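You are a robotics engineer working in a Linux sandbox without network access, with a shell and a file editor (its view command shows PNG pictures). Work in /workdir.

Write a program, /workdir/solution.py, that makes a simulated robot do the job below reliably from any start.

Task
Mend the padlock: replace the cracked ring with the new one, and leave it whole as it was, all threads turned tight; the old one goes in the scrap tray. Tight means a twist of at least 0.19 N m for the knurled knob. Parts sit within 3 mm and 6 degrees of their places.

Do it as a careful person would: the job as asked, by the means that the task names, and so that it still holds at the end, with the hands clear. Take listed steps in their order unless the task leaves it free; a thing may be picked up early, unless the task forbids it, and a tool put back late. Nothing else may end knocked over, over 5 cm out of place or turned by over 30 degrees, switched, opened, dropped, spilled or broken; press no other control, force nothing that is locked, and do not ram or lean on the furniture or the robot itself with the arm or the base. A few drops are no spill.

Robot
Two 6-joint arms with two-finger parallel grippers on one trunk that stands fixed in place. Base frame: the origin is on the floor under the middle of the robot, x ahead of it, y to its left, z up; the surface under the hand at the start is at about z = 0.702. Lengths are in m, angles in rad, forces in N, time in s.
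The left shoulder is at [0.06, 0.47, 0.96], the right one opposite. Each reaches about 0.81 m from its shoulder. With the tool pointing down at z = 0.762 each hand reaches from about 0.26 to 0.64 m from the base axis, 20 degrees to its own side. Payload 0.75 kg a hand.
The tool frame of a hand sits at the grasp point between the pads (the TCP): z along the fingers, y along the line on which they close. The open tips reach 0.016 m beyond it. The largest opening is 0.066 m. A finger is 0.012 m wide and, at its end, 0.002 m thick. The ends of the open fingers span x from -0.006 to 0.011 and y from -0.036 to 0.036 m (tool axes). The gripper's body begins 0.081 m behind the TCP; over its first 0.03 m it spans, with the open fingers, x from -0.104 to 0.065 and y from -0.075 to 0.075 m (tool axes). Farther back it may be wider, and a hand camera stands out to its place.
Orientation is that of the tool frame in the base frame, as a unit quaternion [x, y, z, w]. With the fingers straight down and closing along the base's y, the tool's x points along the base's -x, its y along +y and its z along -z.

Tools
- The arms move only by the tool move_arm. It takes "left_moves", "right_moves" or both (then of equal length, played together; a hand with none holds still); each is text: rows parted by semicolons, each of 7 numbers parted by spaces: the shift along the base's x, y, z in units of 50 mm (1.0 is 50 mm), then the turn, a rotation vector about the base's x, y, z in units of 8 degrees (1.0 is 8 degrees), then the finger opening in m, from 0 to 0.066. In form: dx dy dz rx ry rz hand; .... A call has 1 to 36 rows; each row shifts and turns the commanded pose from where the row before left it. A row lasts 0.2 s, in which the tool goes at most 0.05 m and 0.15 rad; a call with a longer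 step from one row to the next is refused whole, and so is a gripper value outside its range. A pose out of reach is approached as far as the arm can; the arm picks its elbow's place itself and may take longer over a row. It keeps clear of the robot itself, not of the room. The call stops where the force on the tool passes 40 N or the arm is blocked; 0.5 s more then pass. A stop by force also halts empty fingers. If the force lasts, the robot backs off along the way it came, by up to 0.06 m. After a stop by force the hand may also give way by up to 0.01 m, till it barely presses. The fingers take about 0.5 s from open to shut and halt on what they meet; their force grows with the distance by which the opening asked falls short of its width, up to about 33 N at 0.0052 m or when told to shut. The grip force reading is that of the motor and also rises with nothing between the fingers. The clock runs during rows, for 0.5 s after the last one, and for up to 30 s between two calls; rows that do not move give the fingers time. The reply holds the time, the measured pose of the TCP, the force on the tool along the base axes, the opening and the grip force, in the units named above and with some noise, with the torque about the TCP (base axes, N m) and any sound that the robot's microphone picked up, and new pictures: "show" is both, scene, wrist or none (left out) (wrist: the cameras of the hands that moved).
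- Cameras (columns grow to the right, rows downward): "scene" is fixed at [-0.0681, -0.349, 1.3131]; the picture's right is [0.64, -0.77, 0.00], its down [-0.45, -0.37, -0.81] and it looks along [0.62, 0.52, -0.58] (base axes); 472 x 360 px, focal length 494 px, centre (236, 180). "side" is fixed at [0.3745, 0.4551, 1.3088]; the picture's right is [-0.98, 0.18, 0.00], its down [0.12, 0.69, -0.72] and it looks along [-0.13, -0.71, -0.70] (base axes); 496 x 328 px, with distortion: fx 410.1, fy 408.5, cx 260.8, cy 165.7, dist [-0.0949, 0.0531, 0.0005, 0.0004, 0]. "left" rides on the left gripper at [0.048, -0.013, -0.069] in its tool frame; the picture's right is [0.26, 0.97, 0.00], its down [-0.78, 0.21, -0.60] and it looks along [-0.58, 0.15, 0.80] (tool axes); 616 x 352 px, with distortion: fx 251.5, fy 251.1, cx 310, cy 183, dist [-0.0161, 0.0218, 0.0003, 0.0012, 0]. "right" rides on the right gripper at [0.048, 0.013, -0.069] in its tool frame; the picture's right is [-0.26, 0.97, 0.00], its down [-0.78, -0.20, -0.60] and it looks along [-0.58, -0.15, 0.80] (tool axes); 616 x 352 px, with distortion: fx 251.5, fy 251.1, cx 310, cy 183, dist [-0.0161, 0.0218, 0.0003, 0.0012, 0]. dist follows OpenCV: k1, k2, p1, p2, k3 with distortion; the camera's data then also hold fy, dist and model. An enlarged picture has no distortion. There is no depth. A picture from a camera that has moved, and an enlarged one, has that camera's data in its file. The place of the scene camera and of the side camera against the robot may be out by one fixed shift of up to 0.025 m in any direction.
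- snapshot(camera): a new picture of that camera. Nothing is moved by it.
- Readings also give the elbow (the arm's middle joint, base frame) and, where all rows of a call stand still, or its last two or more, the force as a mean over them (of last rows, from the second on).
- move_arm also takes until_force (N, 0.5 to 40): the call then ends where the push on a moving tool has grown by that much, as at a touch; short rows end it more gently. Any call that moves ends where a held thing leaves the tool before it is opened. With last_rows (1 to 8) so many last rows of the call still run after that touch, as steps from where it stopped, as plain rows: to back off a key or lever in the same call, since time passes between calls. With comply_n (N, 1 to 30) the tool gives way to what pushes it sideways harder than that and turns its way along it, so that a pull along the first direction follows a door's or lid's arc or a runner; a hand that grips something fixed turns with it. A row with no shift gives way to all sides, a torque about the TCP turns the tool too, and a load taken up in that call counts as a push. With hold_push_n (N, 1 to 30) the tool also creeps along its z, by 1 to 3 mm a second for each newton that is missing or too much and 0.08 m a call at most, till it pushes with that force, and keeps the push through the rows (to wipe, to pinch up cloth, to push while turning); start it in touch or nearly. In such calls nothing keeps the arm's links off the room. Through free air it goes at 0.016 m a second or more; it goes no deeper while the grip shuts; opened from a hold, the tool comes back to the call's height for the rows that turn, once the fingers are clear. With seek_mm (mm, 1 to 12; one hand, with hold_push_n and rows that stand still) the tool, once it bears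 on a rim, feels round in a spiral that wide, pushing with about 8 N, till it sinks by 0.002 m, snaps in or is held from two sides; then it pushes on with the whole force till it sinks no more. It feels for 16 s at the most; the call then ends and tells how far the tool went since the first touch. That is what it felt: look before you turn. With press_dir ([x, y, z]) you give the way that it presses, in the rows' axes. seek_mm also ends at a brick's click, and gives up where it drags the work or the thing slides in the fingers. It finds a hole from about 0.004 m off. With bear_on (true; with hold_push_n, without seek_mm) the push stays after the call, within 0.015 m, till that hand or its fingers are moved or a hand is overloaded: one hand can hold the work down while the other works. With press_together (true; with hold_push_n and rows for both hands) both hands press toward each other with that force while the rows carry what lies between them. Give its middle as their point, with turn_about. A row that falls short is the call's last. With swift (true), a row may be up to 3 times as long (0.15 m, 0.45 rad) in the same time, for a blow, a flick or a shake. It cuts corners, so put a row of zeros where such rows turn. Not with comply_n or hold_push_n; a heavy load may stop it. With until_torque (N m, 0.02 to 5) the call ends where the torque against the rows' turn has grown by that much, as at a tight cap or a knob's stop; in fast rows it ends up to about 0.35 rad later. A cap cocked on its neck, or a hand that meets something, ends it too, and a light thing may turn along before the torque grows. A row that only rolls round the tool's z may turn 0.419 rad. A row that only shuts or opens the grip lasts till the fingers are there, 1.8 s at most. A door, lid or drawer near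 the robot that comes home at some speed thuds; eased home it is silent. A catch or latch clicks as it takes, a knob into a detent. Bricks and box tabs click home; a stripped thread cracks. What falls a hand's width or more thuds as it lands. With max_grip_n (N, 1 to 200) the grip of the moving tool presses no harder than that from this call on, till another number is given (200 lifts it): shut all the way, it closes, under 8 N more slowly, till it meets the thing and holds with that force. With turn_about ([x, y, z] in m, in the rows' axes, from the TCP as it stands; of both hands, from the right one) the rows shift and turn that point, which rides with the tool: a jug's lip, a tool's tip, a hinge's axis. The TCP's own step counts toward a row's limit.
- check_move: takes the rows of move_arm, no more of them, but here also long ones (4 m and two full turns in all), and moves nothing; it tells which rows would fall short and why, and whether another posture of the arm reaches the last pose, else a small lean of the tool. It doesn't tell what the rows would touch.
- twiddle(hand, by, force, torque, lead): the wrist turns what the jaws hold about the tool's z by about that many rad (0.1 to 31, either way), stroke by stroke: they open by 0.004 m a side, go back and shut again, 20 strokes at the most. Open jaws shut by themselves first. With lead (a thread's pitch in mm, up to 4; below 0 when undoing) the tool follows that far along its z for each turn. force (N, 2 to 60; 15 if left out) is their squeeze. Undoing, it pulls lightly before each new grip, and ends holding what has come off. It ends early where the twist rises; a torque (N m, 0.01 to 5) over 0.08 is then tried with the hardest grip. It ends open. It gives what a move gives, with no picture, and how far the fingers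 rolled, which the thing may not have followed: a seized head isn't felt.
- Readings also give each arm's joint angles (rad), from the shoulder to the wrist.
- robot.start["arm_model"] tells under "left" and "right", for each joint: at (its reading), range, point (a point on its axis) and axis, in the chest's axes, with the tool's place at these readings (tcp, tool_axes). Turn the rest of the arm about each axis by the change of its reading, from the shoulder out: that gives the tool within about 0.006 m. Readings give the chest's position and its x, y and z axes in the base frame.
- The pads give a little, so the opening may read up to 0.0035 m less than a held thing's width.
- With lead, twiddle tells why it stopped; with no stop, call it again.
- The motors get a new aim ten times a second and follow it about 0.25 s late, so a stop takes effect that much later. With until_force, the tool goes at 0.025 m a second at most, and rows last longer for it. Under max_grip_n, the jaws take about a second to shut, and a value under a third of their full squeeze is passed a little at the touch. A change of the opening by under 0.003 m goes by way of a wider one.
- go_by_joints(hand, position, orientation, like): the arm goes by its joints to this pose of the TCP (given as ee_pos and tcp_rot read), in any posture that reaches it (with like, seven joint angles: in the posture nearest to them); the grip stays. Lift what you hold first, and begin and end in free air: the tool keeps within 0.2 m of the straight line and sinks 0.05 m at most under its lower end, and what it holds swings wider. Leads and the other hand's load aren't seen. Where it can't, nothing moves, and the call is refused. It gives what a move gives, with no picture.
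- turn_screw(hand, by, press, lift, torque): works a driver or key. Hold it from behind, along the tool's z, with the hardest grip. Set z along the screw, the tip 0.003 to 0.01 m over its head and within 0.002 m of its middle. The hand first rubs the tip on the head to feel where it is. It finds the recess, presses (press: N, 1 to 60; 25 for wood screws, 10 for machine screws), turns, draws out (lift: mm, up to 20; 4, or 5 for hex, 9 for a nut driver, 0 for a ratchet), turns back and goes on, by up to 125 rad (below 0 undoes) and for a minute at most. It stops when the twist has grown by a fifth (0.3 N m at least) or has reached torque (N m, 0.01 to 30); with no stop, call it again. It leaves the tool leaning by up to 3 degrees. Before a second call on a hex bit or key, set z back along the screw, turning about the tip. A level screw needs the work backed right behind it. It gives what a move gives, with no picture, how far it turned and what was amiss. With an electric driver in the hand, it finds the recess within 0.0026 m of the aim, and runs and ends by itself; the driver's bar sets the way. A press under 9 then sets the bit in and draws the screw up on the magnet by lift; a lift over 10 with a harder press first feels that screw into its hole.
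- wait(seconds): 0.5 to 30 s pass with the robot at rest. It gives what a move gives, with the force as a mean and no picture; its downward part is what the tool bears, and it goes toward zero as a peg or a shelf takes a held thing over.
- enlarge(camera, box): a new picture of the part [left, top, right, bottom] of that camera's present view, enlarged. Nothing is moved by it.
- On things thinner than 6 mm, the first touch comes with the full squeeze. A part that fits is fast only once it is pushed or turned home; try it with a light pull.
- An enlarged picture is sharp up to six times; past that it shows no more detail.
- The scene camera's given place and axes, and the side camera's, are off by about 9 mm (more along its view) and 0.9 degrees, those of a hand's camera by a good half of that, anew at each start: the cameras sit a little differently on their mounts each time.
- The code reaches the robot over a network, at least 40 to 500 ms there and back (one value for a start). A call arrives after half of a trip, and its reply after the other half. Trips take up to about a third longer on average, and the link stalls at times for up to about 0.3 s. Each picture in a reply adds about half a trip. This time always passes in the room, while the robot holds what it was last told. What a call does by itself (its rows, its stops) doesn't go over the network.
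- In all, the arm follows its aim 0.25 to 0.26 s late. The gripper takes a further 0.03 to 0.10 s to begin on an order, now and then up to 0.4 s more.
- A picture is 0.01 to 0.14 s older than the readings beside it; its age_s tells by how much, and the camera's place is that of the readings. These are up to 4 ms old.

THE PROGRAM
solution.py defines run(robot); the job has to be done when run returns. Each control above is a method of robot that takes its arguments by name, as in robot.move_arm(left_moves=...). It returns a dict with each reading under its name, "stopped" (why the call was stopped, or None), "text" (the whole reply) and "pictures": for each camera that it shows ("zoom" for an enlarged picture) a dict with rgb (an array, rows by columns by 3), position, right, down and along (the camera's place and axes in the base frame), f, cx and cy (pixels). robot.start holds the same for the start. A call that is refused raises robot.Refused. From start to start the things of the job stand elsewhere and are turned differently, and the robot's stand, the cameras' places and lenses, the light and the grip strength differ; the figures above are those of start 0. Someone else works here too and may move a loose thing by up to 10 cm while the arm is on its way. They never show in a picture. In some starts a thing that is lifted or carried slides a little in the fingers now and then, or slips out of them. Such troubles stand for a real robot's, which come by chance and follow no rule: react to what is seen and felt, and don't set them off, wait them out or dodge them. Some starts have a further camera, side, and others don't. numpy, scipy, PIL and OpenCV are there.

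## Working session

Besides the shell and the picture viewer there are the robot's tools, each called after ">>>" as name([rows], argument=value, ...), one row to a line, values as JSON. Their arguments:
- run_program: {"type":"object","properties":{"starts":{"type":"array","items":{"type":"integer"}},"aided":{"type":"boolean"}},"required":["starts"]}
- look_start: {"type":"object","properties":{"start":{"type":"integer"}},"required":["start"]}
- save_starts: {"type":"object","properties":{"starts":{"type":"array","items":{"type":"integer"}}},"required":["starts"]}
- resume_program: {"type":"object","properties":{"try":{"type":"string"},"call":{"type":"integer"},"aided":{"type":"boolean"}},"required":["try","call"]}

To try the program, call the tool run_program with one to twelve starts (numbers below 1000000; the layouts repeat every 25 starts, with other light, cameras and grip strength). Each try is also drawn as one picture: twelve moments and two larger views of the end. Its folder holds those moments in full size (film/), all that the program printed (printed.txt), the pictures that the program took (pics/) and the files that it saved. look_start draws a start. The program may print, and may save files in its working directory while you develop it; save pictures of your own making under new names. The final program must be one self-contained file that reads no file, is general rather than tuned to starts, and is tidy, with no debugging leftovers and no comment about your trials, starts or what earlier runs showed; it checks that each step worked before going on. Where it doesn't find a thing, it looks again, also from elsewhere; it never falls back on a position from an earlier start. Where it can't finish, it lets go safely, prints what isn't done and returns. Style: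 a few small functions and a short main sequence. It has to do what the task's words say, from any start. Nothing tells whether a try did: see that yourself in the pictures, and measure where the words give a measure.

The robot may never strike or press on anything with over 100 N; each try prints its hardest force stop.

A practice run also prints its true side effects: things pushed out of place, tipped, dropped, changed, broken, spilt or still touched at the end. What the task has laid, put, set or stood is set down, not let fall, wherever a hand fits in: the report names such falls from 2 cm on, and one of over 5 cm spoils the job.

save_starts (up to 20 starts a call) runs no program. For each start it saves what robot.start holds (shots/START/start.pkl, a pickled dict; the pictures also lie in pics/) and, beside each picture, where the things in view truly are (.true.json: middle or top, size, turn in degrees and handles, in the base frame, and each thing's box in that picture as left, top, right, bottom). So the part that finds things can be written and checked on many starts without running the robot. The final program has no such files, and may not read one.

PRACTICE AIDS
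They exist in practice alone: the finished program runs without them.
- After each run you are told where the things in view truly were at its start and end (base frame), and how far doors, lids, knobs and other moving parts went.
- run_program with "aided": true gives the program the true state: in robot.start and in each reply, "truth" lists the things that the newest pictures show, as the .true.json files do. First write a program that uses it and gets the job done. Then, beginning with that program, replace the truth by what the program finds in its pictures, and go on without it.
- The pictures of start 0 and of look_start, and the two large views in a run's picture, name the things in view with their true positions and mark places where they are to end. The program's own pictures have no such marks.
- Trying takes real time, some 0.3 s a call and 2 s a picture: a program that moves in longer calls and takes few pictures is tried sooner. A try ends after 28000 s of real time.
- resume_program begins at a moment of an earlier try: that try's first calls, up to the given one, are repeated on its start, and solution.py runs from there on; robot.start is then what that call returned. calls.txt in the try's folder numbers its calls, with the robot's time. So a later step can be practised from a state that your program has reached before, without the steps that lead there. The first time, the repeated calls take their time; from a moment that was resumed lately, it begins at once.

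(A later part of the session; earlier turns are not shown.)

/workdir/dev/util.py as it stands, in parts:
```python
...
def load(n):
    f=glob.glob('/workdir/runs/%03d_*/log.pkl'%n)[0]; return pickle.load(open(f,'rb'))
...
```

```bash
cd /workdir && cat dev/devhead.py dev/devtail.py dev/exp3.py dev/log.py dev/show.py dev/util.py; cat summ.py; python3 summ.py
```

```text
import pickle, traceback
_LOG=[]
class Rec:
    def __init__(s,robot):
        s.robot=robot; s.start=robot.start; s.Refused=robot.Refused; _LOG.append(('start',{},robot.start))
    def __getattr__(s,n):
        f=getattr(s.robot,n)
        def g(**k):
            r=f(**k); _LOG.append((n,k,r)); return r
        return g
def NOTE(n,**k): _LOG.append(('note',k,{'text':n}))
def DEBUG(pic,pixels,good): _LOG.append(('dots',dict(pixels=pixels.astype('f'),good=good),{'text':''}))
def TRUTH(name):
    for n,k,r in _LOG[::-1]:
        for t in r.get('truth') or []:
            if t['name']==name: return t

_run=run
def run(robot):
    try: _run(Rec(robot))
    except Exception: traceback.print_exc()
    finally: pickle.dump(_LOG,open('log.pkl','wb'))
def hand(p,yaw=0,tilt=0): return pose(p,[0,0,yaw*DEG])@pose(turn=[0,-tilt*DEG,0])@DOWN@pose([-.003,0,-.016])
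def setup(robot):
    pics=[Picture(p) for p in robot.start['pictures'].values()]
    sc,B=match_board(pics,[.45,0],.712,.45,np.arange(-90,90,5)*DEG)
    print(sc,B[:3,3],TRUTH('mending board')['centre'])
    name,other=('left','right') if B[1,3]>0 else ('right','left')
    a,o=Arm(robot,name,B),Arm(robot,other,np.eye(4))
    o.move(pose([.33,.42*np.sign(o.pivots[0][1]),1.04])@DOWN,0.2)
    a.move(hand([-.07,0.04*np.sign(a.pivots[0][1]),.19]))
    things={'knob':(KNOB,pose([0,0,.080])),'plate':(PLATE,pose([.019,0,.065])),'old':(RING,pose([0,0,.054])),'s':(STACK,np.eye(4)),'p':(POST,np.eye(4)),'f':(FOOT,np.eye(4))}
    def look(reaches=(8,4,2.5)):
        pic=a.picture()
        for s,T in things.values(): pic.hide(carry(T,s.points),1)
        return a.sight_board(pic,reaches)
    d0=a.doubt
    print(look((40,25,12,6,3)))
    ring=np.array(TRUTH('new ring')['centre'])-a.board[:3,3]; tray=np.array(TRUTH('scrap tray')['centre'])-a.board[:3,3]
    y=0.1*np.sign(a.pivots[0][1])
    a.move(hand([-.02,y,.13])); a.move(hand([-.02,y,.045])); print(a.sight_fingers(),a.mount[:3,3])
    a.doubt=d0
    a.move(hand([-.02,y,.13]));a.move(hand([-.04,0,.13])); print(look((25,12,6,3)),a.offsets,a.board[:3,3])
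    return a,things,look
def scene(robot,a,p=(0,0,.08),cam='scene'):
    pic=Picture(robot.start['pictures'][cam]);u=pic.project(carry(a.board,p));H,W=pic.hidden.shape
    robot.enlarge(camera=cam,box=[int(u[0]-W/12),int(u[1]-H/12),int(u[0]+W/12),int(u[1]+H/12)])
def run(robot):
    a,things,look=setup(robot)
    a.settle(hand([0,0,.105])); look(); a.settle(hand([-.002,0,.10])); a.settle(hand([-.002,0,.077]),speed=.04); look(); scene(robot,a)
    a.set_grip(0,max_grip_n=15); look(); a.picture([0,0,.08],2.5); scene(robot,a)
    for i in range(4):
        r=robot.twiddle(hand=a.name,by=-6.3,lead=-1.5)
        print([l for l in r['text'].split('\n') if not l.startswith(('right','chest'))]); a.take(r); look(); scene(robot,a); print(TRUTH('knurled knob'),TRUTH('padlock frame'))
        if a.opening<.028: break
import sys;sys.path.insert(0,'/workdir/dev')
from util import *
A=[a for a in sys.argv[1:] if a[0]!='-'];L=load(int(A[0]));lo,hi=(int(A[1]),int(A[2])) if len(A)>2 else (0,1e9);c=0
std=('time','left_','right_','chest','left joints allow','right joints allow')
def f(k,v):
    if isinstance(v,np.ndarray) and v.shape==(4,4): return '%s yaw %.1f tilt %.1f'%(np.round(v[:3,3]*1000,1),np.degrees(np.arctan2(v[1,0],v[0,0])),np.degrees(np.arccos(np.clip(v[2,2],-1,1))))
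    if isinstance(v,np.ndarray) and v.shape==(6,) and k in('step','miss'): return '%s%s'%(np.round(v[:3]*1000,1),np.round(np.degrees(v[3:]),1))
    if isinstance(v,np.ndarray): return str(np.round(v*1000,1))
    if isinstance(v,float): return '%.4g'%v
    return str(v)
for n,k,r in L[1:]:
    if n not in('note','dots'): c+=1
    if not lo<=c<=hi or n=='dots': continue
    if n=='note':
        if '-q' in sys.argv and r['text'] in('settle','board'): continue
        print(c,'  #',r['text'],' '.join('%s=%s'%(a,f(a,b)) for a,b in k.items()))
    elif 'time' in r:
        h='left' if 'left_moves' in k or k.get('hand')=='left' else 'right' if 'right_moves' in k or k.get('hand')=='right' else h
        extra=[l for l in r['text'].split('\n') if not l.startswith(std)]
        if '-m' in sys.argv or extra or r['stopped']: print(c,n,r['time'],h[0],r[h+'_ee_pos'],'F',r.get(h+'_mean force',r[h+'_force']),'M',r[h+'_wrist_torque'],'g',r[h+'_opening'],r[h+'_grip_force'],'j3 %.2f j6 %.2f'%(r[h+'_joint angles'][3],r[h+'_joint angles'][6]),r['stopped'] or '',extra or '')
    if '-t' in sys.argv and r.get('pictures'):
        print(c,'     T',' | '.join('%s %s %s/%s'%(t['name'].split()[-1 if t['name'][0] in 'kepms' else 0],t['centre'],t['yaw'],t['tilt']) for t in r.get('truth',[]) if t['name'] in('knurled knob','end plate','new ring','cracked ring','padlock frame')))
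import sys;sys.path.insert(0,'/workdir/dev')
from util import *
# usage: show.py run [first last] -> v/a.png of pictures with fit dots
def pics(L):
    out=[];c=0
    for n,k,r in L:
        if n not in('note','dots','start'): c+=1
        if n!='start':
            for cam,p in (r.get('pictures') or {}).items(): out.append([c,cam,p['rgb'][:,:,::-1].copy()])
        if n=='dots' and out and '-n' not in sys.argv:
            for u,g in zip(k['pixels'],k['good']): cv2.circle(out[-1][2],tuple((u*8).round().astype(int)),5,(0,255,0) if g else (0,0,255),-1,cv2.LINE_AA,3)
    return out
if __name__=='__main__':
    A=[a for a in sys.argv[1:] if a[0]!='-'];L=load(int(A[0]));P=pics(L)
    if len(A)==3: P=[p for p in P if int(A[1])<=p[0]<=int(A[2])]
    elif len(A)==2: P=[p for p in P if str(p[0]) in A[1].split(',')]
    T=[]
    for c,cam,im in P[:20]:
        t=np.zeros((360,616,3),np.uint8);t[:im.shape[0],:im.shape[1]]=im[:360,:616];cv2.putText(t,str(c),(5,18),0,.6,(0,255,255),2);T.append(t)
    n=1 if len(T)<2 else 2 if len(T)<5 else 3 if len(T)<16 else 4
    while len(T)%n:T.append(T[0]*0)
    im=np.vstack([np.hstack(T[i:i+n]) for i in range(0,len(T),n)])
    if n==4: im=cv2.resize(im,None,fx=.75,fy=.75,interpolation=cv2.INTER_AREA)
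    cv2.imwrite('/workdir/v/a.png',im)
import pickle,numpy as np,cv2,glob
from scipy.spatial.transform import Rotation as Rot
np.set_printoptions(precision=4,suppress=True,linewidth=220)
J=[0,1,3,4,5,6]
def load(n):
    f=glob.glob('/workdir/runs/%03d_*/log.pkl'%n)[0]; return pickle.load(open(f,'rb'))
def fk(m,q,jac=False):
    R=np.eye(3);t=np.array([0,0,.96]);ax=[];pt=[]
    for a,j in zip(q,J):
        p=np.array(m['point'][j]);x=np.array(m['axis'][j]);x=x/np.linalg.norm(x)
        ax.append(R@x);pt.append(R@p+t)
        r=Rot.from_rotvec(x*(a-m['at'][j])).as_matrix()
        t=t+R@(p-r@p);R=R@r
    P=R@m['tcp']+t;Rt=Rot.from_matrix(R@np.array(m['tool_axes']).T).as_matrix()
    if jac: return P,Rt,np.array([np.r_[np.cross(a,P-p),a] for a,p in zip(ax,pt)]).T
    return P,Rt
def ik(m,p,R,q):
    q=np.array(q,float)
    for i in range(30):
        P,Rt,Jc=fk(m,q,True)
        e=np.r_[p-P,Rot.from_matrix(R@Rt.T).as_rotvec()]
        q+=np.linalg.solve(Jc.T@Jc+1e-7*np.eye(6),Jc.T@e)
        if abs(e).max()<1e-7:break
    return q
import json,glob,pickle
for s in range(25):
    T={}
    for f in sorted(glob.glob(f'shots/{s}/pics/*.true.json')):
        for t in json.load(open(f))['things']:
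            T[(t['name'],tuple(t.get('centre',t.get('top',[0]))))]=t
    d=pickle.load(open(f'shots/{s}/start.pkl','rb'))
    print('==',s,[k for k in ('scene','side','left','right') if k in d['pictures']], d['left_ee_pos'],d['right_ee_pos'],d['chest position'], d['pictures']['scene']['position'], d['pictures']['scene']['rgb'].shape, d['pictures']['scene']['f'], d['pictures']['left']['f'], d['pictures']['left']['rgb'].shape, d['arm_model']['left']['point'][1])
    for (n,c),t in sorted(T.items()):
        print('   ',n,c,t.get('size'),t.get('yaw'),t.get('tilt'),t.get('foot_top_z'))
== 0 ['scene', 'side', 'left', 'right'] [0.3326, 0.1213, 1.0516] [0.3608, -0.2109, 1.0385] [-0.0001, -0.0, 0.96] [-0.0681 -0.349   1.3131] (360, 472, 3) 494.5 251.5 (352, 616, 3) [0.06, 0.47, 0.0]
    cracked ring (0.425, -0.05, 0.766) [0.035, 0.035, 0.012] -90.0 0 [0.76, 0.772]
    end plate (0.444, -0.05, 0.777) [0.036, 0.074, 0.008] -90.0 0 [0.773, 0.781]
    knurled knob (0.425, -0.05, 0.792) [0.027, 0.027, 0.022] -90.0 0 [0.781, 0.803]
    large screwdriver (0.791, -0.185, 0.955) [0.227, 0.029, 0.025] 96.0 0 [0.942, 0.967]
    letter ring (0.425, -0.05, 0.73) [0.035, 0.035, 0.012] -90.0 0 [0.724, 0.736]
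    letter ring (0.425, -0.05, 0.742) [0.035, 0.035, 0.012] -90.0 0 [0.736, 0.748]
    letter ring (0.425, -0.05, 0.754) [0.035, 0.035, 0.012] -90.0 0 [0.748, 0.76]
    mending board (0.425, -0.05, 0.711) [0.34, 0.17, 0.019] -90.0 0 [0.702, 0.721]
    new ring (0.365, -0.038, 0.718) [0.035, 0.035, 0.012] 169.0 0 [0.712, 0.724]
    padlock frame (0.444, -0.05, 0.751) [0.036, 0.074, 0.079] -90.0 0 [0.712, 0.791]
    scrap (0.408, 0.053, 0.716) [0.079, 0.069] -151.0 None None
    scrap tray (0.408, 0.053, 0.723) [0.085, 0.075, 0.022] -151.0 0 [0.712, 0.734]
== 1 ['scene', 'side', 'left', 'right'] [0.3725, 0.1885, 0.9941] [0.3243, -0.1394, 1.0324] [-0.0, -0.0002, 0.9601] [-0.2753 -0.5524  1.5231] (360, 472, 3) 494.5 251.5 (352, 616, 3) [0.06, 0.47, 0.0]
    cracked ring (0.425, 0.0, 0.766) [0.035, 0.035, 0.012] -90.0 0 [0.76, 0.772]
    end plate (0.444, 0.0, 0.777) [0.036, 0.074, 0.008] -90.0 0 [0.773, 0.781]
    knurled knob (0.425, 0.0, 0.792) [0.027, 0.027, 0.022] -90.0 0 [0.781, 0.803]
    letter ring (0.425, 0.0, 0.73) [0.035, 0.035, 0.012] -90.0 0 [0.724, 0.736]
    letter ring (0.425, 0.0, 0.742) [0.035, 0.035, 0.012] -90.0 0 [0.736, 0.748]
    letter ring (0.425, 0.0, 0.754) [0.035, 0.035, 0.012] -90.0 0 [0.748, 0.76]
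    mending board (0.425, 0.0, 0.711) [0.34, 0.17, 0.019] -90.0 0 [0.702, 0.721]
    new ring (0.36, -0.062, 0.718) [0.035, 0.035, 0.012] 83.0 0 [0.712, 0.724]
    padlock frame (0.444, 0.0, 0.751) [0.036, 0.074, 0.079] -90.0 0 [0.712, 0.791]
    scrap (0.32, 0.063, 0.713) [0.079, 0.069] 97.0 None None
    scrap tray (0.318, 0.063, 0.72) [0.085, 0.075, 0.022] 97.0 9 [0.702, 0.737]
    thin screwdriver (0.777, 0.07, 0.949) [0.14, 0.016, 0.014] 70.0 0 [0.942, 0.955]
== 2 ['scene', 'side', 'left', 'right'] [0.324, 0.2654, 1.059] [0.2873, -0.0159, 1.0563] [-0.0001, -0.0, 0.9599] [0.2486 0.6848 1.231 ] (360, 472, 3) 494.5 251.5 (352, 616, 3) [0.06, 0.47, 0.0]
    cracked ring (0.425, 0.15, 0.766) [0.035, 0.035, 0.012] -90.0 0 [0.76, 0.772]
    end plate (0.444, 0.15, 0.777) [0.036, 0.074, 0.008] -90.0 0 [0.773, 0.781]
    knurled knob (0.425, 0.15, 0.792) [0.027, 0.027, 0.022] -90.0 0 [0.781, 0.803]
    letter ring (0.425, 0.15, 0.73) [0.035, 0.035, 0.012] -90.0 0 [0.724, 0.736]
    letter ring (0.425, 0.15, 0.742) [0.035, 0.035, 0.012] -90.0 0 [0.736, 0.748]
    letter ring (0.425, 0.15, 0.754) [0.035, 0.035, 0.012] -90.0 0 [0.748, 0.76]
    mending board (0.425, 0.15, 0.711) [0.34, 0.17, 0.019] -90.0 0 [0.702, 0.721]
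    new ring (0.419, 0.221, 0.718) [0.035, 0.035, 0.012] -9.0 0 [0.712, 0.724]
    padlock frame (0.444, 0.15, 0.751) [0.036, 0.074, 0.079] -90.0 0 [0.712, 0.791]
    scrap (0.341, 0.132, 0.716) [0.079, 0.069] -176.0 None None
    scrap tray (0.341, 0.132, 0.723) [0.085, 0.075, 0.022] -176.0 0 [0.712, 0.734]
== 3 ['scene', 'side', 'left', 'right'] [0.4371, 0.3182, 1.0046] [0.3465, -0.0563, 0.9563] [0.0001, 0.0, 0.96] [ 0.5369 -0.7402  1.4453] (360, 472, 3) 494.5 251.5 (352, 616, 3) [0.06, 0.47, 0.0]
    cable lock (0.864, 0.374, 0.951) [0.066, 0.05, 0.019] -98.0 0 [0.942, 0.961]
    cracked ring (0.425, 0.1, 0.766) [0.035, 0.035, 0.012] -90.0 0 [0.76, 0.772]
    end plate (0.444, 0.1, 0.777) [0.036, 0.074, 0.008] -90.0 0 [0.773, 0.781]
    knurled knob (0.425, 0.1, 0.792) [0.027, 0.027, 0.022] -90.0 0 [0.781, 0.803]
    letter ring (0.425, 0.1, 0.73) [0.035, 0.035, 0.012] -90.0 0 [0.724, 0.736]
    letter ring (0.425, 0.1, 0.742) [0.035, 0.035, 0.012] -90.0 0 [0.736, 0.748]
    letter ring (0.425, 0.1, 0.754) [0.035, 0.035, 0.012] -90.0 0 [0.748, 0.76]
    mending board (0.425, 0.1, 0.711) [0.34, 0.17, 0.019] -90.0 0 [0.702, 0.721]
    new ring (0.494, 0.215, 0.718) [0.035, 0.035, 0.012] 10.0 0 [0.712, 0.724]
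    padlock frame (0.444, 0.1, 0.751) [0.036, 0.074, 0.079] -90.0 0 [0.712, 0.791]
    scrap (0.425, -0.015, 0.716) [0.079, 0.069] -90.0 None None
    scrap tray (0.425, -0.015, 0.723) [0.085, 0.075, 0.022] -90.0 0 [0.712, 0.734]
    short screwdriver (0.815, 0.096, 0.951) [0.114, 0.021, 0.018] 78.0 0 [0.942, 0.96]
    steel tray (0.61, 0.575, 0.716) [0.27, 0.16, 0.028] -88.0 0 [0.702, 0.73]
    striped rag (0.82, 0.22, 0.956) None None None None
== 4 ['scene', 'side', 'left', 'right'] [0.3433, 0.2946, 0.9883] [0.3454, -0.0654, 0.9936] [0.0001, 0.0001, 0.9599] [ 0.3636 -0.4104  1.3533] (360, 472, 3) 494.5 251.5 (352, 616, 3) [0.06, 0.47, 0.0]
    cracked ring (0.475, 0.1, 0.766) [0.035, 0.035, 0.012] -90.0 0 [0.76, 0.772]
    end plate (0.494, 0.1, 0.777) [0.036, 0.074, 0.008] -90.0 0 [0.773, 0.781]
    knurled knob (0.475, 0.1, 0.792) [0.027, 0.027, 0.022] -90.0 0 [0.781, 0.803]
    letter ring (0.475, 0.1, 0.73) [0.035, 0.035, 0.012] -90.0 0 [0.724, 0.736]
    letter ring (0.475, 0.1, 0.742) [0.035, 0.035, 0.012] -90.0 0 [0.736, 0.748]
    letter ring (0.475, 0.1, 0.754) [0.035, 0.035, 0.012] -90.0 0 [0.748, 0.76]
    mending board (0.475, 0.1, 0.711) [0.34, 0.17, 0.019] -90.0 0 [0.702, 0.721]
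    new ring (0.531, 0.239, 0.718) [0.035, 0.035, 0.012] 159.0 0 [0.712, 0.724]
    padlock frame (0.494, 0.1, 0.751) [0.036, 0.074, 0.079] -90.0 0 [0.712, 0.791]
    scrap (0.381, 0.09, 0.715) [0.079, 0.069] -53.0 None None
    scrap tray (0.38, 0.09, 0.722) [0.085, 0.075, 0.022] -53.0 9 [0.702, 0.741]
== 5 ['scene', 'side', 'left', 'right'] [0.3843, 0.3636, 0.9794] [0.3506, -0.0071, 0.9644] [0.0, 0.0, 0.96] [ 0.3127 -0.4407  1.2312] (360, 472, 3) 478.8 251.5 (352, 616, 3) [0.06, 0.47, 0.0]
    cracked ring (0.425, 0.15, 0.766) [0.035, 0.035, 0.012] -90.0 0 [0.76, 0.772]
    end plate (0.444, 0.15, 0.777) [0.036, 0.074, 0.008] -90.0 0 [0.773, 0.781]
    knurled knob (0.425, 0.15, 0.792) [0.027, 0.027, 0.022] -90.0 0 [0.781, 0.803]
    letter ring (0.425, 0.15, 0.73) [0.035, 0.035, 0.012] -90.0 0 [0.724, 0.736]
    letter ring (0.425, 0.15, 0.742) [0.035, 0.035, 0.012] -90.0 0 [0.736, 0.748]
    letter ring (0.425, 0.15, 0.754) [0.035, 0.035, 0.012] -90.0 0 [0.748, 0.76]
    mending board (0.425, 0.15, 0.711) [0.34, 0.17, 0.019] -90.0 0 [0.702, 0.721]
    new ring (0.385, 0.298, 0.718) [0.035, 0.035, 0.012] 3.0 0 [0.712, 0.724]
    padlock frame (0.444, 0.15, 0.751) [0.036, 0.074, 0.079] -90.0 0 [0.712, 0.791]
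    scrap (0.425, 0.035, 0.716) [0.079, 0.069] -90.0 None None
    scrap tray (0.425, 0.035, 0.723) [0.085, 0.075, 0.022] -90.0 0 [0.712, 0.734]
    steel tray (0.61, 0.625, 0.716) [0.27, 0.16, 0.028] -88.0 0 [0.702, 0.73]
    striped rag (0.82, 0.27, 0.956) None None None None
== 6 ['scene', 'side', 'left', 'right'] [0.4269, 0.3403, 1.0356] [0.3496, -0.0348, 1.015] [-0.0, 0.0, 0.96] [ 0.3047 -0.4201  1.2288] (360, 472, 3) 494.5 251.5 (352, 616, 3) [0.06, 0.47, 0.0]
< truncated lines 217-293 >
... 0.012] -90.0 0 [0.76, 0.772]
    end plate (0.444, 0.1, 0.777) [0.036, 0.074, 0.008] -90.0 0 [0.773, 0.781]
    knurled knob (0.425, 0.1, 0.792) [0.027, 0.027, 0.022] -90.0 0 [0.781, 0.803]
    letter ring (0.425, 0.1, 0.73) [0.035, 0.035, 0.012] -90.0 0 [0.724, 0.736]
    letter ring (0.425, 0.1, 0.742) [0.035, 0.035, 0.012] -90.0 0 [0.736, 0.748]
    letter ring (0.425, 0.1, 0.754) [0.035, 0.035, 0.012] -90.0 0 [0.748, 0.76]
    mending board (0.425, 0.1, 0.711) [0.34, 0.17, 0.019] -90.0 0 [0.702, 0.721]
    new ring (0.374, 0.266, 0.718) [0.035, 0.035, 0.012] -130.0 0 [0.712, 0.724]
    padlock frame (0.444, 0.1, 0.751) [0.036, 0.074, 0.079] -90.0 0 [0.712, 0.791]
    scrap (0.425, -0.015, 0.716) [0.079, 0.069] -90.0 None None
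    scrap tray (0.425, -0.015, 0.723) [0.085, 0.075, 0.022] -90.0 0 [0.712, 0.734]
    screwdriver handle (0.869, 0.121, 0.953) [0.092, 0.025, 0.021] 70.0 0 [0.942, 0.963]
    short screwdriver (0.815, 0.096, 0.951) [0.114, 0.021, 0.018] 78.0 0 [0.942, 0.96]
    steel tray (0.61, 0.575, 0.716) [0.27, 0.16, 0.028] -88.0 0 [0.702, 0.73]
    striped rag (0.82, 0.22, 0.956) None None None None
== 13 ['scene', 'side', 'left', 'right'] [0.3171, 0.1583, 1.0556] [0.3353, -0.1101, 1.0054] [0.0, -0.0, 0.9602] [0.2355 0.525  1.4119] (360, 472, 3) 494.5 251.5 (352, 616, 3) [0.06, 0.47, 0.0]
    cracked ring (0.425, 0.05, 0.766) [0.035, 0.035, 0.012] -90.0 0 [0.76, 0.772]
    end plate (0.444, 0.05, 0.777) [0.036, 0.074, 0.008] -90.0 0 [0.773, 0.781]
    knurled knob (0.425, 0.05, 0.792) [0.027, 0.027, 0.022] -90.0 0 [0.781, 0.803]
    letter ring (0.425, 0.05, 0.73) [0.035, 0.035, 0.012] -90.0 0 [0.724, 0.736]
    letter ring (0.425, 0.05, 0.742) [0.035, 0.035, 0.012] -90.0 0 [0.736, 0.748]
    letter ring (0.425, 0.05, 0.754) [0.035, 0.035, 0.012] -90.0 0 [0.748, 0.76]
    mending board (0.425, 0.05, 0.711) [0.34, 0.17, 0.019] -90.0 0 [0.702, 0.721]
    new ring (0.434, 0.215, 0.718) [0.035, 0.035, 0.012] 127.0 0 [0.712, 0.724]
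    padlock frame (0.444, 0.05, 0.751) [0.036, 0.074, 0.079] -90.0 0 [0.712, 0.791]
    scrap (0.425, -0.065, 0.716) [0.079, 0.069] -90.0 None None
    scrap tray (0.425, -0.065, 0.723) [0.085, 0.075, 0.022] -90.0 0 [0.712, 0.734]
== 14 ['scene', 'side', 'left', 'right'] [0.452, 0.3684, 0.9919] [0.3487, -0.0396, 1.0131] [0.0, 0.0001, 0.96] [ 0.5968 -0.2952  1.3431] (360, 472, 3) 494.5 251.5 (352, 616, 3) [0.06, 0.47, 0.0]
    cracked ring (0.425, 0.15, 0.766) [0.035, 0.035, 0.012] -90.0 0 [0.76, 0.772]
    end plate (0.444, 0.15, 0.777) [0.036, 0.074, 0.008] -90.0 0 [0.773, 0.781]
    knurled knob (0.425, 0.15, 0.792) [0.027, 0.027, 0.022] -90.0 0 [0.781, 0.803]
    large screwdriver (0.791, 0.015, 0.955) [0.227, 0.029, 0.025] 96.0 0 [0.942, 0.967]
    letter ring (0.425, 0.15, 0.73) [0.035, 0.035, 0.012] -90.0 0 [0.724, 0.736]
    letter ring (0.425, 0.15, 0.742) [0.035, 0.035, 0.012] -90.0 0 [0.736, 0.748]
    letter ring (0.425, 0.15, 0.754) [0.035, 0.035, 0.012] -90.0 0 [0.748, 0.76]
    mending board (0.425, 0.15, 0.711) [0.34, 0.17, 0.019] -90.0 0 [0.702, 0.721]
    new ring (0.346, 0.266, 0.718) [0.035, 0.035, 0.012] 176.0 0 [0.712, 0.724]
    padlock frame (0.444, 0.15, 0.751) [0.036, 0.074, 0.079] -90.0 0 [0.712, 0.791]
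    scrap (0.443, 0.06, 0.716) [0.079, 0.069] 13.0 None None
    scrap tray (0.443, 0.06, 0.723) [0.085, 0.075, 0.022] 13.0 0 [0.712, 0.734]
    short screwdriver (0.815, 0.146, 0.951) [0.114, 0.021, 0.018] 78.0 0 [0.942, 0.96]
    steel tray (0.61, 0.625, 0.716) [0.27, 0.16, 0.028] -88.0 0 [0.702, 0.73]
    striped rag (0.82, 0.27, 0.956) None None None None
== 15 ['scene', 'side', 'left', 'right'] [0.3959, 0.3103, 1.003] [0.3452, -0.0647, 0.9571] [0.0001, 0.0001, 0.9601] [0.6929 0.7722 1.6351] (360, 472, 3) 494.5 251.5 (352, 616, 3) [0.06, 0.47, 0.0]
    cracked ring (0.425, 0.1, 0.766) [0.035, 0.035, 0.012] -90.0 0 [0.76, 0.772]
    end plate (0.444, 0.1, 0.777) [0.036, 0.074, 0.008] -90.0 0 [0.773, 0.781]
    knurled knob (0.425, 0.1, 0.792) [0.027, 0.027, 0.022] -90.0 0 [0.781, 0.803]
    large screwdriver (0.791, -0.035, 0.955) [0.227, 0.029, 0.025] 96.0 0 [0.942, 0.967]
    letter ring (0.425, 0.1, 0.73) [0.035, 0.035, 0.012] -90.0 0 [0.724, 0.736]
    letter ring (0.425, 0.1, 0.742) [0.035, 0.035, 0.012] -90.0 0 [0.736, 0.748]
    letter ring (0.425, 0.1, 0.754) [0.035, 0.035, 0.012] -90.0 0 [0.748, 0.76]
    mending board (0.425, 0.1, 0.711) [0.34, 0.17, 0.019] -90.0 0 [0.702, 0.721]
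    new ring (0.354, 0.161, 0.718) [0.035, 0.035, 0.012] 143.0 0 [0.712, 0.724]
    padlock frame (0.444, 0.1, 0.751) [0.036, 0.074, 0.079] -90.0 0 [0.712, 0.791]
    scrap (0.425, -0.015, 0.716) [0.079, 0.069] -90.0 None None
    scrap tray (0.425, -0.015, 0.723) [0.085, 0.075, 0.022] -90.0 0 [0.712, 0.734]
    steel tray (0.61, 0.575, 0.716) [0.27, 0.16, 0.028] -88.0 0 [0.702, 0.73]
    striped rag (0.82, 0.22, 0.956) None None None None
== 16 ['scene', 'side', 'left', 'right'] [0.3573, 0.2178, 1.058] [0.3383, -0.099, 1.0154] [0.0, 0.0, 0.9601] [0.1519 0.8909 1.4605] (360, 472, 3) 494.5 251.5 (352, 616, 3) [0.06, 0.47, 0.0]
    cracked ring (0.475, 0.1, 0.766) [0.035, 0.035, 0.012] -90.0 0 [0.76, 0.772]
    end plate (0.494, 0.1, 0.777) [0.036, 0.074, 0.008] -90.0 0 [0.773, 0.781]
    knurled knob (0.475, 0.1, 0.792) [0.027, 0.027, 0.022] -90.0 0 [0.781, 0.803]
    letter ring (0.475, 0.1, 0.73) [0.035, 0.035, 0.012] -90.0 0 [0.724, 0.736]
    letter ring (0.475, 0.1, 0.742) [0.035, 0.035, 0.012] -90.0 0 [0.736, 0.748]
    letter ring (0.475, 0.1, 0.754) [0.035, 0.035, 0.012] -90.0 0 [0.748, 0.76]
    mending board (0.475, 0.1, 0.711) [0.34, 0.17, 0.019] -90.0 0 [0.702, 0.721]
    new ring (0.43, 0.213, 0.718) [0.035, 0.035, 0.012] 30.0 0 [0.712, 0.724]
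    padlock frame (0.494, 0.1, 0.751) [0.036, 0.074, 0.079] -90.0 0 [0.712, 0.791]
    scrap (0.384, 0.076, 0.715) [0.079, 0.069] 110.0 None None
    scrap tray (0.383, 0.076, 0.722) [0.085, 0.075, 0.022] 110.0 10 [0.702, 0.742]
== 17 ['scene', 'side', 'left', 'right'] [0.3503, 0.2743, 0.9568] [0.287, -0.0209, 1.0517] [0.0001, -0.0001, 0.9601] [-0.4127  0.6073  1.5156] (360, 472, 3) 494.5 251.5 (352, 616, 3) [0.06, 0.47, 0.0]
    cracked ring (0.425, 0.1, 0.766) [0.035, 0.035, 0.012] -90.0 0 [0.76, 0.772]
    end plate (0.444, 0.1, 0.777) [0.036, 0.074, 0.008] -90.0 0 [0.773, 0.781]
    knurled knob (0.425, 0.1, 0.792) [0.027, 0.027, 0.022] -90.0 0 [0.781, 0.803]
    letter ring (0.425, 0.1, 0.73) [0.035, 0.035, 0.012] -90.0 0 [0.724, 0.736]
    letter ring (0.425, 0.1, 0.742) [0.035, 0.035, 0.012] -90.0 0 [0.736, 0.748]
    letter ring (0.425, 0.1, 0.754) [0.035, 0.035, 0.012] -90.0 0 [0.748, 0.76]
    mending board (0.425, 0.1, 0.711) [0.34, 0.17, 0.019] -90.0 0 [0.702, 0.721]
    new ring (0.473, 0.257, 0.718) [0.035, 0.035, 0.012] -142.0 0 [0.712, 0.724]
    padlock frame (0.444, 0.1, 0.751) [0.036, 0.074, 0.079] -90.0 0 [0.712, 0.791]
    scrap (0.324, 0.106, 0.714) [0.079, 0.069] -39.0 None None
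    scrap tray (0.323, 0.106, 0.721) [0.085, 0.075, 0.022] -39.0 8 [0.702, 0.739]
== 18 ['scene', 'side', 'left', 'right'] [0.3991, 0.1198, 0.9666] [0.4391, -0.3168, 1.0108] [-0.0001, 0.0001, 0.96] [ 0.1962 -0.8523  1.6   ] (360, 472, 3) 494.5 251.5 (352, 616, 3) [0.06, 0.47, 0.0]
    cracked ring (0.475, -0.05, 0.766) [0.035, 0.035, 0.012] -90.0 0 [0.76, 0.772]
    end plate (0.494, -0.05, 0.777) [0.036, 0.074, 0.008] -90.0 0 [0.773, 0.781]
    knurled knob (0.475, -0.05, 0.792) [0.027, 0.027, 0.022] -90.0 0 [0.781, 0.803]
    large screwdriver (0.841, -0.185, 0.955) [0.227, 0.029, 0.025] 96.0 0 [0.942, 0.967]
    letter ring (0.475, -0.05, 0.73) [0.035, 0.035, 0.012] -90.0 0 [0.724, 0.736]
    letter ring (0.475, -0.05, 0.742) [0.035, 0.035, 0.012] -90.0 0 [0.736, 0.748]
    letter ring (0.475, -0.05, 0.754) [0.035, 0.035, 0.012] -90.0 0 [0.748, 0.76]
    mending board (0.475, -0.05, 0.711) [0.34, 0.17, 0.019] -90.0 0 [0.702, 0.721]
    new ring (0.487, 0.074, 0.718) [0.035, 0.035, 0.012] 23.0 0 [0.712, 0.724]
    padlock frame (0.494, -0.05, 0.751) [0.036, 0.074, 0.079] -90.0 0 [0.712, 0.791]
    scrap (0.475, -0.165, 0.716) [0.079, 0.069] -90.0 None None
    scrap tray (0.475, -0.165, 0.723) [0.085, 0.075, 0.022] -90.0 0 [0.712, 0.734]
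== 19 ['scene', 'side', 'left', 'right'] [0.3611, 0.2116, 1.0259] [0.3475, -0.0501, 0.9607] [-0.0, -0.0001, 0.96] [0.2993 0.6606 1.2249] (360, 472, 3) 494.5 251.5 (352, 616, 3) [0.06, 0.47, 0.0]
    cracked ring (0.425, 0.1, 0.766) [0.035, 0.035, 0.012] -90.0 0 [0.76, 0.772]
    end plate (0.444, 0.1, 0.777) [0.036, 0.074, 0.008] -90.0 0 [0.773, 0.781]
    knurled knob (0.425, 0.1, 0.792) [0.027, 0.027, 0.022] -90.0 0 [0.781, 0.803]
    large screwdriver (0.791, -0.035, 0.955) [0.227, 0.029, 0.025] 96.0 0 [0.942, 0.967]
    letter ring (0.425, 0.1, 0.73) [0.035, 0.035, 0.012] -90.0 0 [0.724, 0.736]
    letter ring (0.425, 0.1, 0.742) [0.035, 0.035, 0.012] -90.0 0 [0.736, 0.748]
    letter ring (0.425, 0.1, 0.754) [0.035, 0.035, 0.012] -90.0 0 [0.748, 0.76]
    mending board (0.425, 0.1, 0.711) [0.34, 0.17, 0.019] -90.0 0 [0.702, 0.721]
    new ring (0.331, 0.199, 0.714) [0.035, 0.035, 0.012] 129.0 25 [0.698, 0.73]
    padlock frame (0.444, 0.1, 0.751) [0.036, 0.074, 0.079] -90.0 0 [0.712, 0.791]
    scrap (0.426, 0.013, 0.716) [0.079, 0.069] 91.0 None None
    scrap tray (0.426, 0.013, 0.723) [0.085, 0.075, 0.022] 91.0 0 [0.712, 0.734]
== 20 ['scene', 'side', 'left', 'right'] [0.376, 0.1807, 0.956] [0.3374, -0.1025, 0.9993] [0.0001, -0.0, 0.96] [0.7306 0.5456 1.2716] (360, 472, 3) 494.5 251.5 (352, 616, 3) [0.06, 0.47, 0.0]
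    cracked ring (0.475, 0.05, 0.766) [0.035, 0.035, 0.012] -90.0 0 [0.76, 0.772]
    end plate (0.494, 0.05, 0.777) [0.036, 0.074, 0.008] -90.0 0 [0.773, 0.781]
    knurled knob (0.475, 0.05, 0.792) [0.027, 0.027, 0.022] -90.0 0 [0.781, 0.803]
    letter ring (0.475, 0.05, 0.73) [0.035, 0.035, 0.012] -90.0 0 [0.724, 0.736]
    letter ring (0.475, 0.05, 0.742) [0.035, 0.035, 0.012] -90.0 0 [0.736, 0.748]
    letter ring (0.475, 0.05, 0.754) [0.035, 0.035, 0.012] -90.0 0 [0.748, 0.76]
    mending board (0.475, 0.05, 0.711) [0.34, 0.17, 0.019] -90.0 0 [0.702, 0.721]
    new ring (0.482, 0.226, 0.715) [0.035, 0.035, 0.012] -139.0 30 [0.698, 0.733]
    padlock frame (0.494, 0.05, 0.751) [0.036, 0.074, 0.079] -90.0 0 [0.712, 0.791]
    scrap (0.475, -0.065, 0.716) [0.079, 0.069] -90.0 None None
    scrap tray (0.475, -0.065, 0.723) [0.085, 0.075, 0.022] -90.0 0 [0.712, 0.734]
== 21 ['scene', 'side', 'left', 'right'] [0.4122, 0.256, 0.9858] [0.3894, -0.1468, 0.9664] [-0.0, -0.0001, 0.9601] [ 0.3683 -0.8194  1.4548] (360, 472, 3) 494.5 251.5 (352, 616, 3) [0.06, 0.47, 0.0]
    cracked ring (0.475, 0.05, 0.766) [0.035, 0.035, 0.012] -90.0 0 [0.76, 0.772]
    end plate (0.494, 0.05, 0.777) [0.036, 0.074, 0.008] -90.0 0 [0.773, 0.781]
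    knurled knob (0.475, 0.05, 0.792) [0.027, 0.027, 0.022] -90.0 0 [0.781, 0.803]
    letter ring (0.475, 0.05, 0.73) [0.035, 0.035, 0.012] -90.0 0 [0.724, 0.736]
    letter ring (0.475, 0.05, 0.742) [0.035, 0.035, 0.012] -90.0 0 [0.736, 0.748]
    letter ring (0.475, 0.05, 0.754) [0.035, 0.035, 0.012] -90.0 0 [0.748, 0.76]
    mending board (0.475, 0.05, 0.711) [0.34, 0.17, 0.019] -90.0 0 [0.702, 0.721]
    new ring (0.383, 0.112, 0.715) [0.035, 0.035, 0.012] -57.0 29 [0.698, 0.732]
    padlock frame (0.494, 0.05, 0.751) [0.036, 0.074, 0.079] -90.0 0 [0.712, 0.791]
    scrap (0.475, -0.065, 0.716) [0.079, 0.069] -90.0 None None
    scrap tray (0.475, -0.065, 0.723) [0.085, 0.075, 0.022] -90.0 0 [0.712, 0.734]
== 22 ['scene', 'side', 'left', 'right'] [0.3715, 0.1896, 0.9613] [0.389, -0.1488, 0.9563] [0.0001, -0.0001, 0.9602] [-0.0334 -0.4034  1.3434] (360, 472, 3) 494.5 251.5 (352, 616, 3) [0.06, 0.47, 0.0]
    cracked ring (0.425, 0.0, 0.766) [0.035, 0.035, 0.012] -90.0 0 [0.76, 0.772]
    end plate (0.444, 0.0, 0.777) [0.036, 0.074, 0.008] -90.0 0 [0.773, 0.781]
    knurled knob (0.425, 0.0, 0.792) [0.027, 0.027, 0.022] -90.0 0 [0.781, 0.803]
    letter ring (0.425, 0.0, 0.73) [0.035, 0.035, 0.012] -90.0 0 [0.724, 0.736]
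    letter ring (0.425, 0.0, 0.742) [0.035, 0.035, 0.012] -90.0 0 [0.736, 0.748]
    letter ring (0.425, 0.0, 0.754) [0.035, 0.035, 0.012] -90.0 0 [0.748, 0.76]
    mending board (0.425, 0.0, 0.711) [0.34, 0.17, 0.019] -90.0 0 [0.702, 0.721]
    new ring (0.473, 0.112, 0.718) [0.035, 0.035, 0.012] -63.0 0 [0.712, 0.724]
    padlock frame (0.444, 0.0, 0.751) [0.036, 0.074, 0.079] -90.0 0 [0.712, 0.791]
    scrap (0.324, 0.024, 0.714) [0.079, 0.069] -62.0 None None
    scrap tray (0.323, 0.024, 0.721) [0.085, 0.075, 0.022] -62.0 8 [0.702, 0.739]
== 23 ['scene', 'side', 'left', 'right'] [0.4191, 0.239, 0.9688] [0.3761, -0.1802, 1.003] [0.0, -0.0003, 0.9601] [0.5826 0.6512 1.0543] (360, 472, 3) 494.5 251.5 (352, 616, 3) [0.06, 0.47, 0.0]
    cable lock (0.864, 0.274, 0.951) [0.066, 0.05, 0.019] -98.0 0 [0.942, 0.961]
    cracked ring (0.425, 0.0, 0.766) [0.035, 0.035, 0.012] -90.0 0 [0.76, 0.772]
    end plate (0.444, 0.0, 0.777) [0.036, 0.074, 0.008] -90.0 0 [0.773, 0.781]
    knurled knob (0.425, 0.0, 0.792) [0.027, 0.027, 0.022] -90.0 0 [0.781, 0.803]
    letter ring (0.425, 0.0, 0.73) [0.035, 0.035, 0.012] -90.0 0 [0.724, 0.736]
    letter ring (0.425, 0.0, 0.742) [0.035, 0.035, 0.012] -90.0 0 [0.736, 0.748]
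    letter ring (0.425, 0.0, 0.754) [0.035, 0.035, 0.012] -90.0 0 [0.748, 0.76]
    mending board (0.425, 0.0, 0.711) [0.34, 0.17, 0.019] -90.0 0 [0.702, 0.721]
    new ring (0.523, 0.05, 0.713) [0.035, 0.035, 0.012] -119.0 21 [0.699, 0.728]
    padlock frame (0.444, 0.0, 0.751) [0.036, 0.074, 0.079] -90.0 0 [0.712, 0.791]
    scrap (0.365, 0.133, 0.716) [0.079, 0.069] -2.0 None None
    scrap tray (0.365, 0.133, 0.723) [0.085, 0.075, 0.022] -2.0 0 [0.712, 0.734]
    steel tray (0.61, 0.475, 0.716) [0.27, 0.16, 0.028] -88.0 0 [0.702, 0.73]
    striped rag (0.82, 0.12, 0.956) None None None None
== 24 ['scene', 'side', 'left', 'right'] [0.4601, 0.318, 0.9739] [0.2806, -0.0665, 1.0287] [0.0, -0.0001, 0.9599] [0.5295 0.6634 1.281 ] (360, 472, 3) 494.5 251.5 (352, 616, 3) [0.06, 0.47, 0.0]
    cracked ring (0.475, 0.15, 0.766) [0.035, 0.035, 0.012] -90.0 0 [0.76, 0.772]
    end plate (0.494, 0.15, 0.777) [0.036, 0.074, 0.008] -90.0 0 [0.773, 0.781]
    knurled knob (0.475, 0.15, 0.792) [0.027, 0.027, 0.022] -90.0 0 [0.781, 0.803]
    letter ring (0.475, 0.15, 0.73) [0.035, 0.035, 0.012] -90.0 0 [0.724, 0.736]
    letter ring (0.475, 0.15, 0.742) [0.035, 0.035, 0.012] -90.0 0 [0.736, 0.748]
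    letter ring (0.475, 0.15, 0.754) [0.035, 0.035, 0.012] -90.0 0 [0.748, 0.76]
    mending board (0.475, 0.15, 0.711) [0.34, 0.17, 0.019] -90.0 0 [0.702, 0.721]
    new ring (0.345, 0.231, 0.708) [0.035, 0.035, 0.012] 170.0 0 [0.702, 0.714]
    padlock frame (0.494, 0.15, 0.751) [0.036, 0.074, 0.079] -90.0 0 [0.712, 0.791]
    scrap (0.53, 0.065, 0.716) [0.079, 0.069] -180.0 None None
    scrap tray (0.53, 0.065, 0.723) [0.085, 0.075, 0.022] -180.0 0 [0.712, 0.734]
    striped rag (0.87, 0.27, 0.956) None None None None
```

```bash
cd /workdir && python3 dev/show.py 5 && cat > summ2.py <<'E'
import json,glob,pickle,numpy as np
for s in range(25):
    T={}
    for f in sorted(glob.glob(f'shots/{s}/pics/*.true.json')):
        for t in json.load(open(f))['things']:
            T[t['name']]=t
    b=np.array(T['mending board']['centre']);r=T['new ring'];t=T['scrap tray']
    d=lambda p:'L%.2f R%.2f'%(np.hypot(p[0]-.06,p[1]-.47),np.hypot(p[0]-.06,p[1]+.47))
    print(s,b[:2],d(b),'| ring',np.round((np.array(r['centre'])-b)[:2]*1000),r['yaw'],r['tilt'],d(r['centre']),'| tray',np.round((np.array(t['centre'])-b)[:2]*1000),t['yaw'],t['tilt'],d(t['centre']))
E
python3 summ2.py
```

```text
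0 [ 0.425 -0.05 ] L0.64 R0.56 | ring [-60.  12.] 169.0 0 L0.59 R0.53 | tray [-17. 103.] -151.0 0 L0.54 R0.63
1 [0.425 0.   ] L0.60 R0.60 | ring [-65. -62.] 83.0 0 L0.61 R0.51 | tray [-107.   63.] 97.0 9 L0.48 R0.59
2 [0.425 0.15 ] L0.49 R0.72 | ring [-6. 71.] -9.0 0 L0.44 R0.78 | tray [-84. -18.] -176.0 0 L0.44 R0.66
3 [0.425 0.1  ] L0.52 R0.68 | ring [ 69. 115.] 10.0 0 L0.50 R0.81 | tray [   0. -115.] -90.0 0 L0.61 R0.58
4 [0.475 0.1  ] L0.56 R0.71 | ring [ 56. 139.] 159.0 0 L0.52 R0.85 | tray [-95. -10.] -53.0 9 L0.50 R0.64
5 [0.425 0.15 ] L0.49 R0.72 | ring [-40. 148.] 3.0 0 L0.37 R0.83 | tray [   0. -115.] -90.0 0 L0.57 R0.62
6 [0.525 0.1  ] L0.59 R0.74 | ring [-98. 226.] -7.0 0 L0.39 R0.88 | tray [-55.  80.] 90.0 0 L0.50 R0.77
7 [0.425 0.15 ] L0.49 R0.72 | ring [-123.  -51.] 142.0 0 L0.44 R0.62 | tray [   0. -115.] -90.0 0 L0.57 R0.62
8 [ 0.475 -0.05 ] L0.67 R0.59 | ring [-66. 133.] 92.0 0 L0.52 R0.65 | tray [ 21. -97.] -54.0 0 L0.76 R0.54
9 [0.475 0.1  ] L0.56 R0.71 | ring [46. 83.] 106.0 0 L0.54 R0.80 | tray [   0. -115.] -90.0 0 L0.64 R0.62
10 [0.425 0.1  ] L0.52 R0.68 | ring [-64. -35.] -16.0 0 L0.50 R0.61 | tray [-93. 149.] -144.0 9 L0.35 R0.77
11 [0.475 0.05 ] L0.59 R0.67 | ring [ 99. -41.] 26.0 20 L0.69 R0.70 | tray [ -9. 133.] -167.0 0 L0.50 R0.77
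12 [0.425 0.1  ] L0.52 R0.68 | ring [-51. 166.] -130.0 0 L0.37 R0.80 | tray [   0. -115.] -90.0 0 L0.61 R0.58
13 [0.425 0.05 ] L0.56 R0.64 | ring [  9. 165.] 127.0 0 L0.45 R0.78 | tray [   0. -115.] -90.0 0 L0.65 R0.55
14 [0.425 0.15 ] L0.49 R0.72 | ring [-79. 116.] 176.0 0 L0.35 R0.79 | tray [ 18. -90.] 13.0 0 L0.56 R0.65
15 [0.425 0.1  ] L0.52 R0.68 | ring [-71.  61.] 143.0 0 L0.43 R0.70 | tray [   0. -115.] -90.0 0 L0.61 R0.58
16 [0.475 0.1  ] L0.56 R0.71 | ring [-45. 113.] 30.0 0 L0.45 R0.78 | tray [-92. -24.] 110.0 10 L0.51 R0.63
17 [0.425 0.1  ] L0.52 R0.68 | ring [ 48. 157.] -142.0 0 L0.46 R0.84 | tray [-102.    6.] -39.0 8 L0.45 R0.63
18 [ 0.475 -0.05 ] L0.67 R0.59 | ring [ 12. 124.] 23.0 0 L0.58 R0.69 | tray [   0. -115.] -90.0 0 L0.76 R0.52
19 [0.425 0.1  ] L0.52 R0.68 | ring [-94.  99.] 129.0 25 L0.38 R0.72 | tray [  1. -87.] 91.0 0 L0.59 R0.61
20 [0.475 0.05 ] L0.59 R0.67 | ring [  7. 176.] -139.0 30 L0.49 R0.81 | tray [   0. -115.] -90.0 0 L0.68 R0.58
21 [0.475 0.05 ] L0.59 R0.67 | ring [-92.  62.] -57.0 29 L0.48 R0.67 | tray [   0. -115.] -90.0 0 L0.68 R0.58
22 [0.425 0.   ] L0.60 R0.60 | ring [ 48. 112.] -63.0 0 L0.55 R0.71 | tray [-102.   24.] -62.0 8 L0.52 R0.56
23 [0.425 0.   ] L0.60 R0.60 | ring [98. 50.] -119.0 21 L0.63 R0.70 | tray [-60. 133.] -2.0 0 L0.45 R0.68
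24 [0.475 0.15 ] L0.52 R0.75 | ring [-130.   81.] 170.0 0 L0.37 R0.76 | tray [ 55. -85.] -180.0 0 L0.62 R0.71
```

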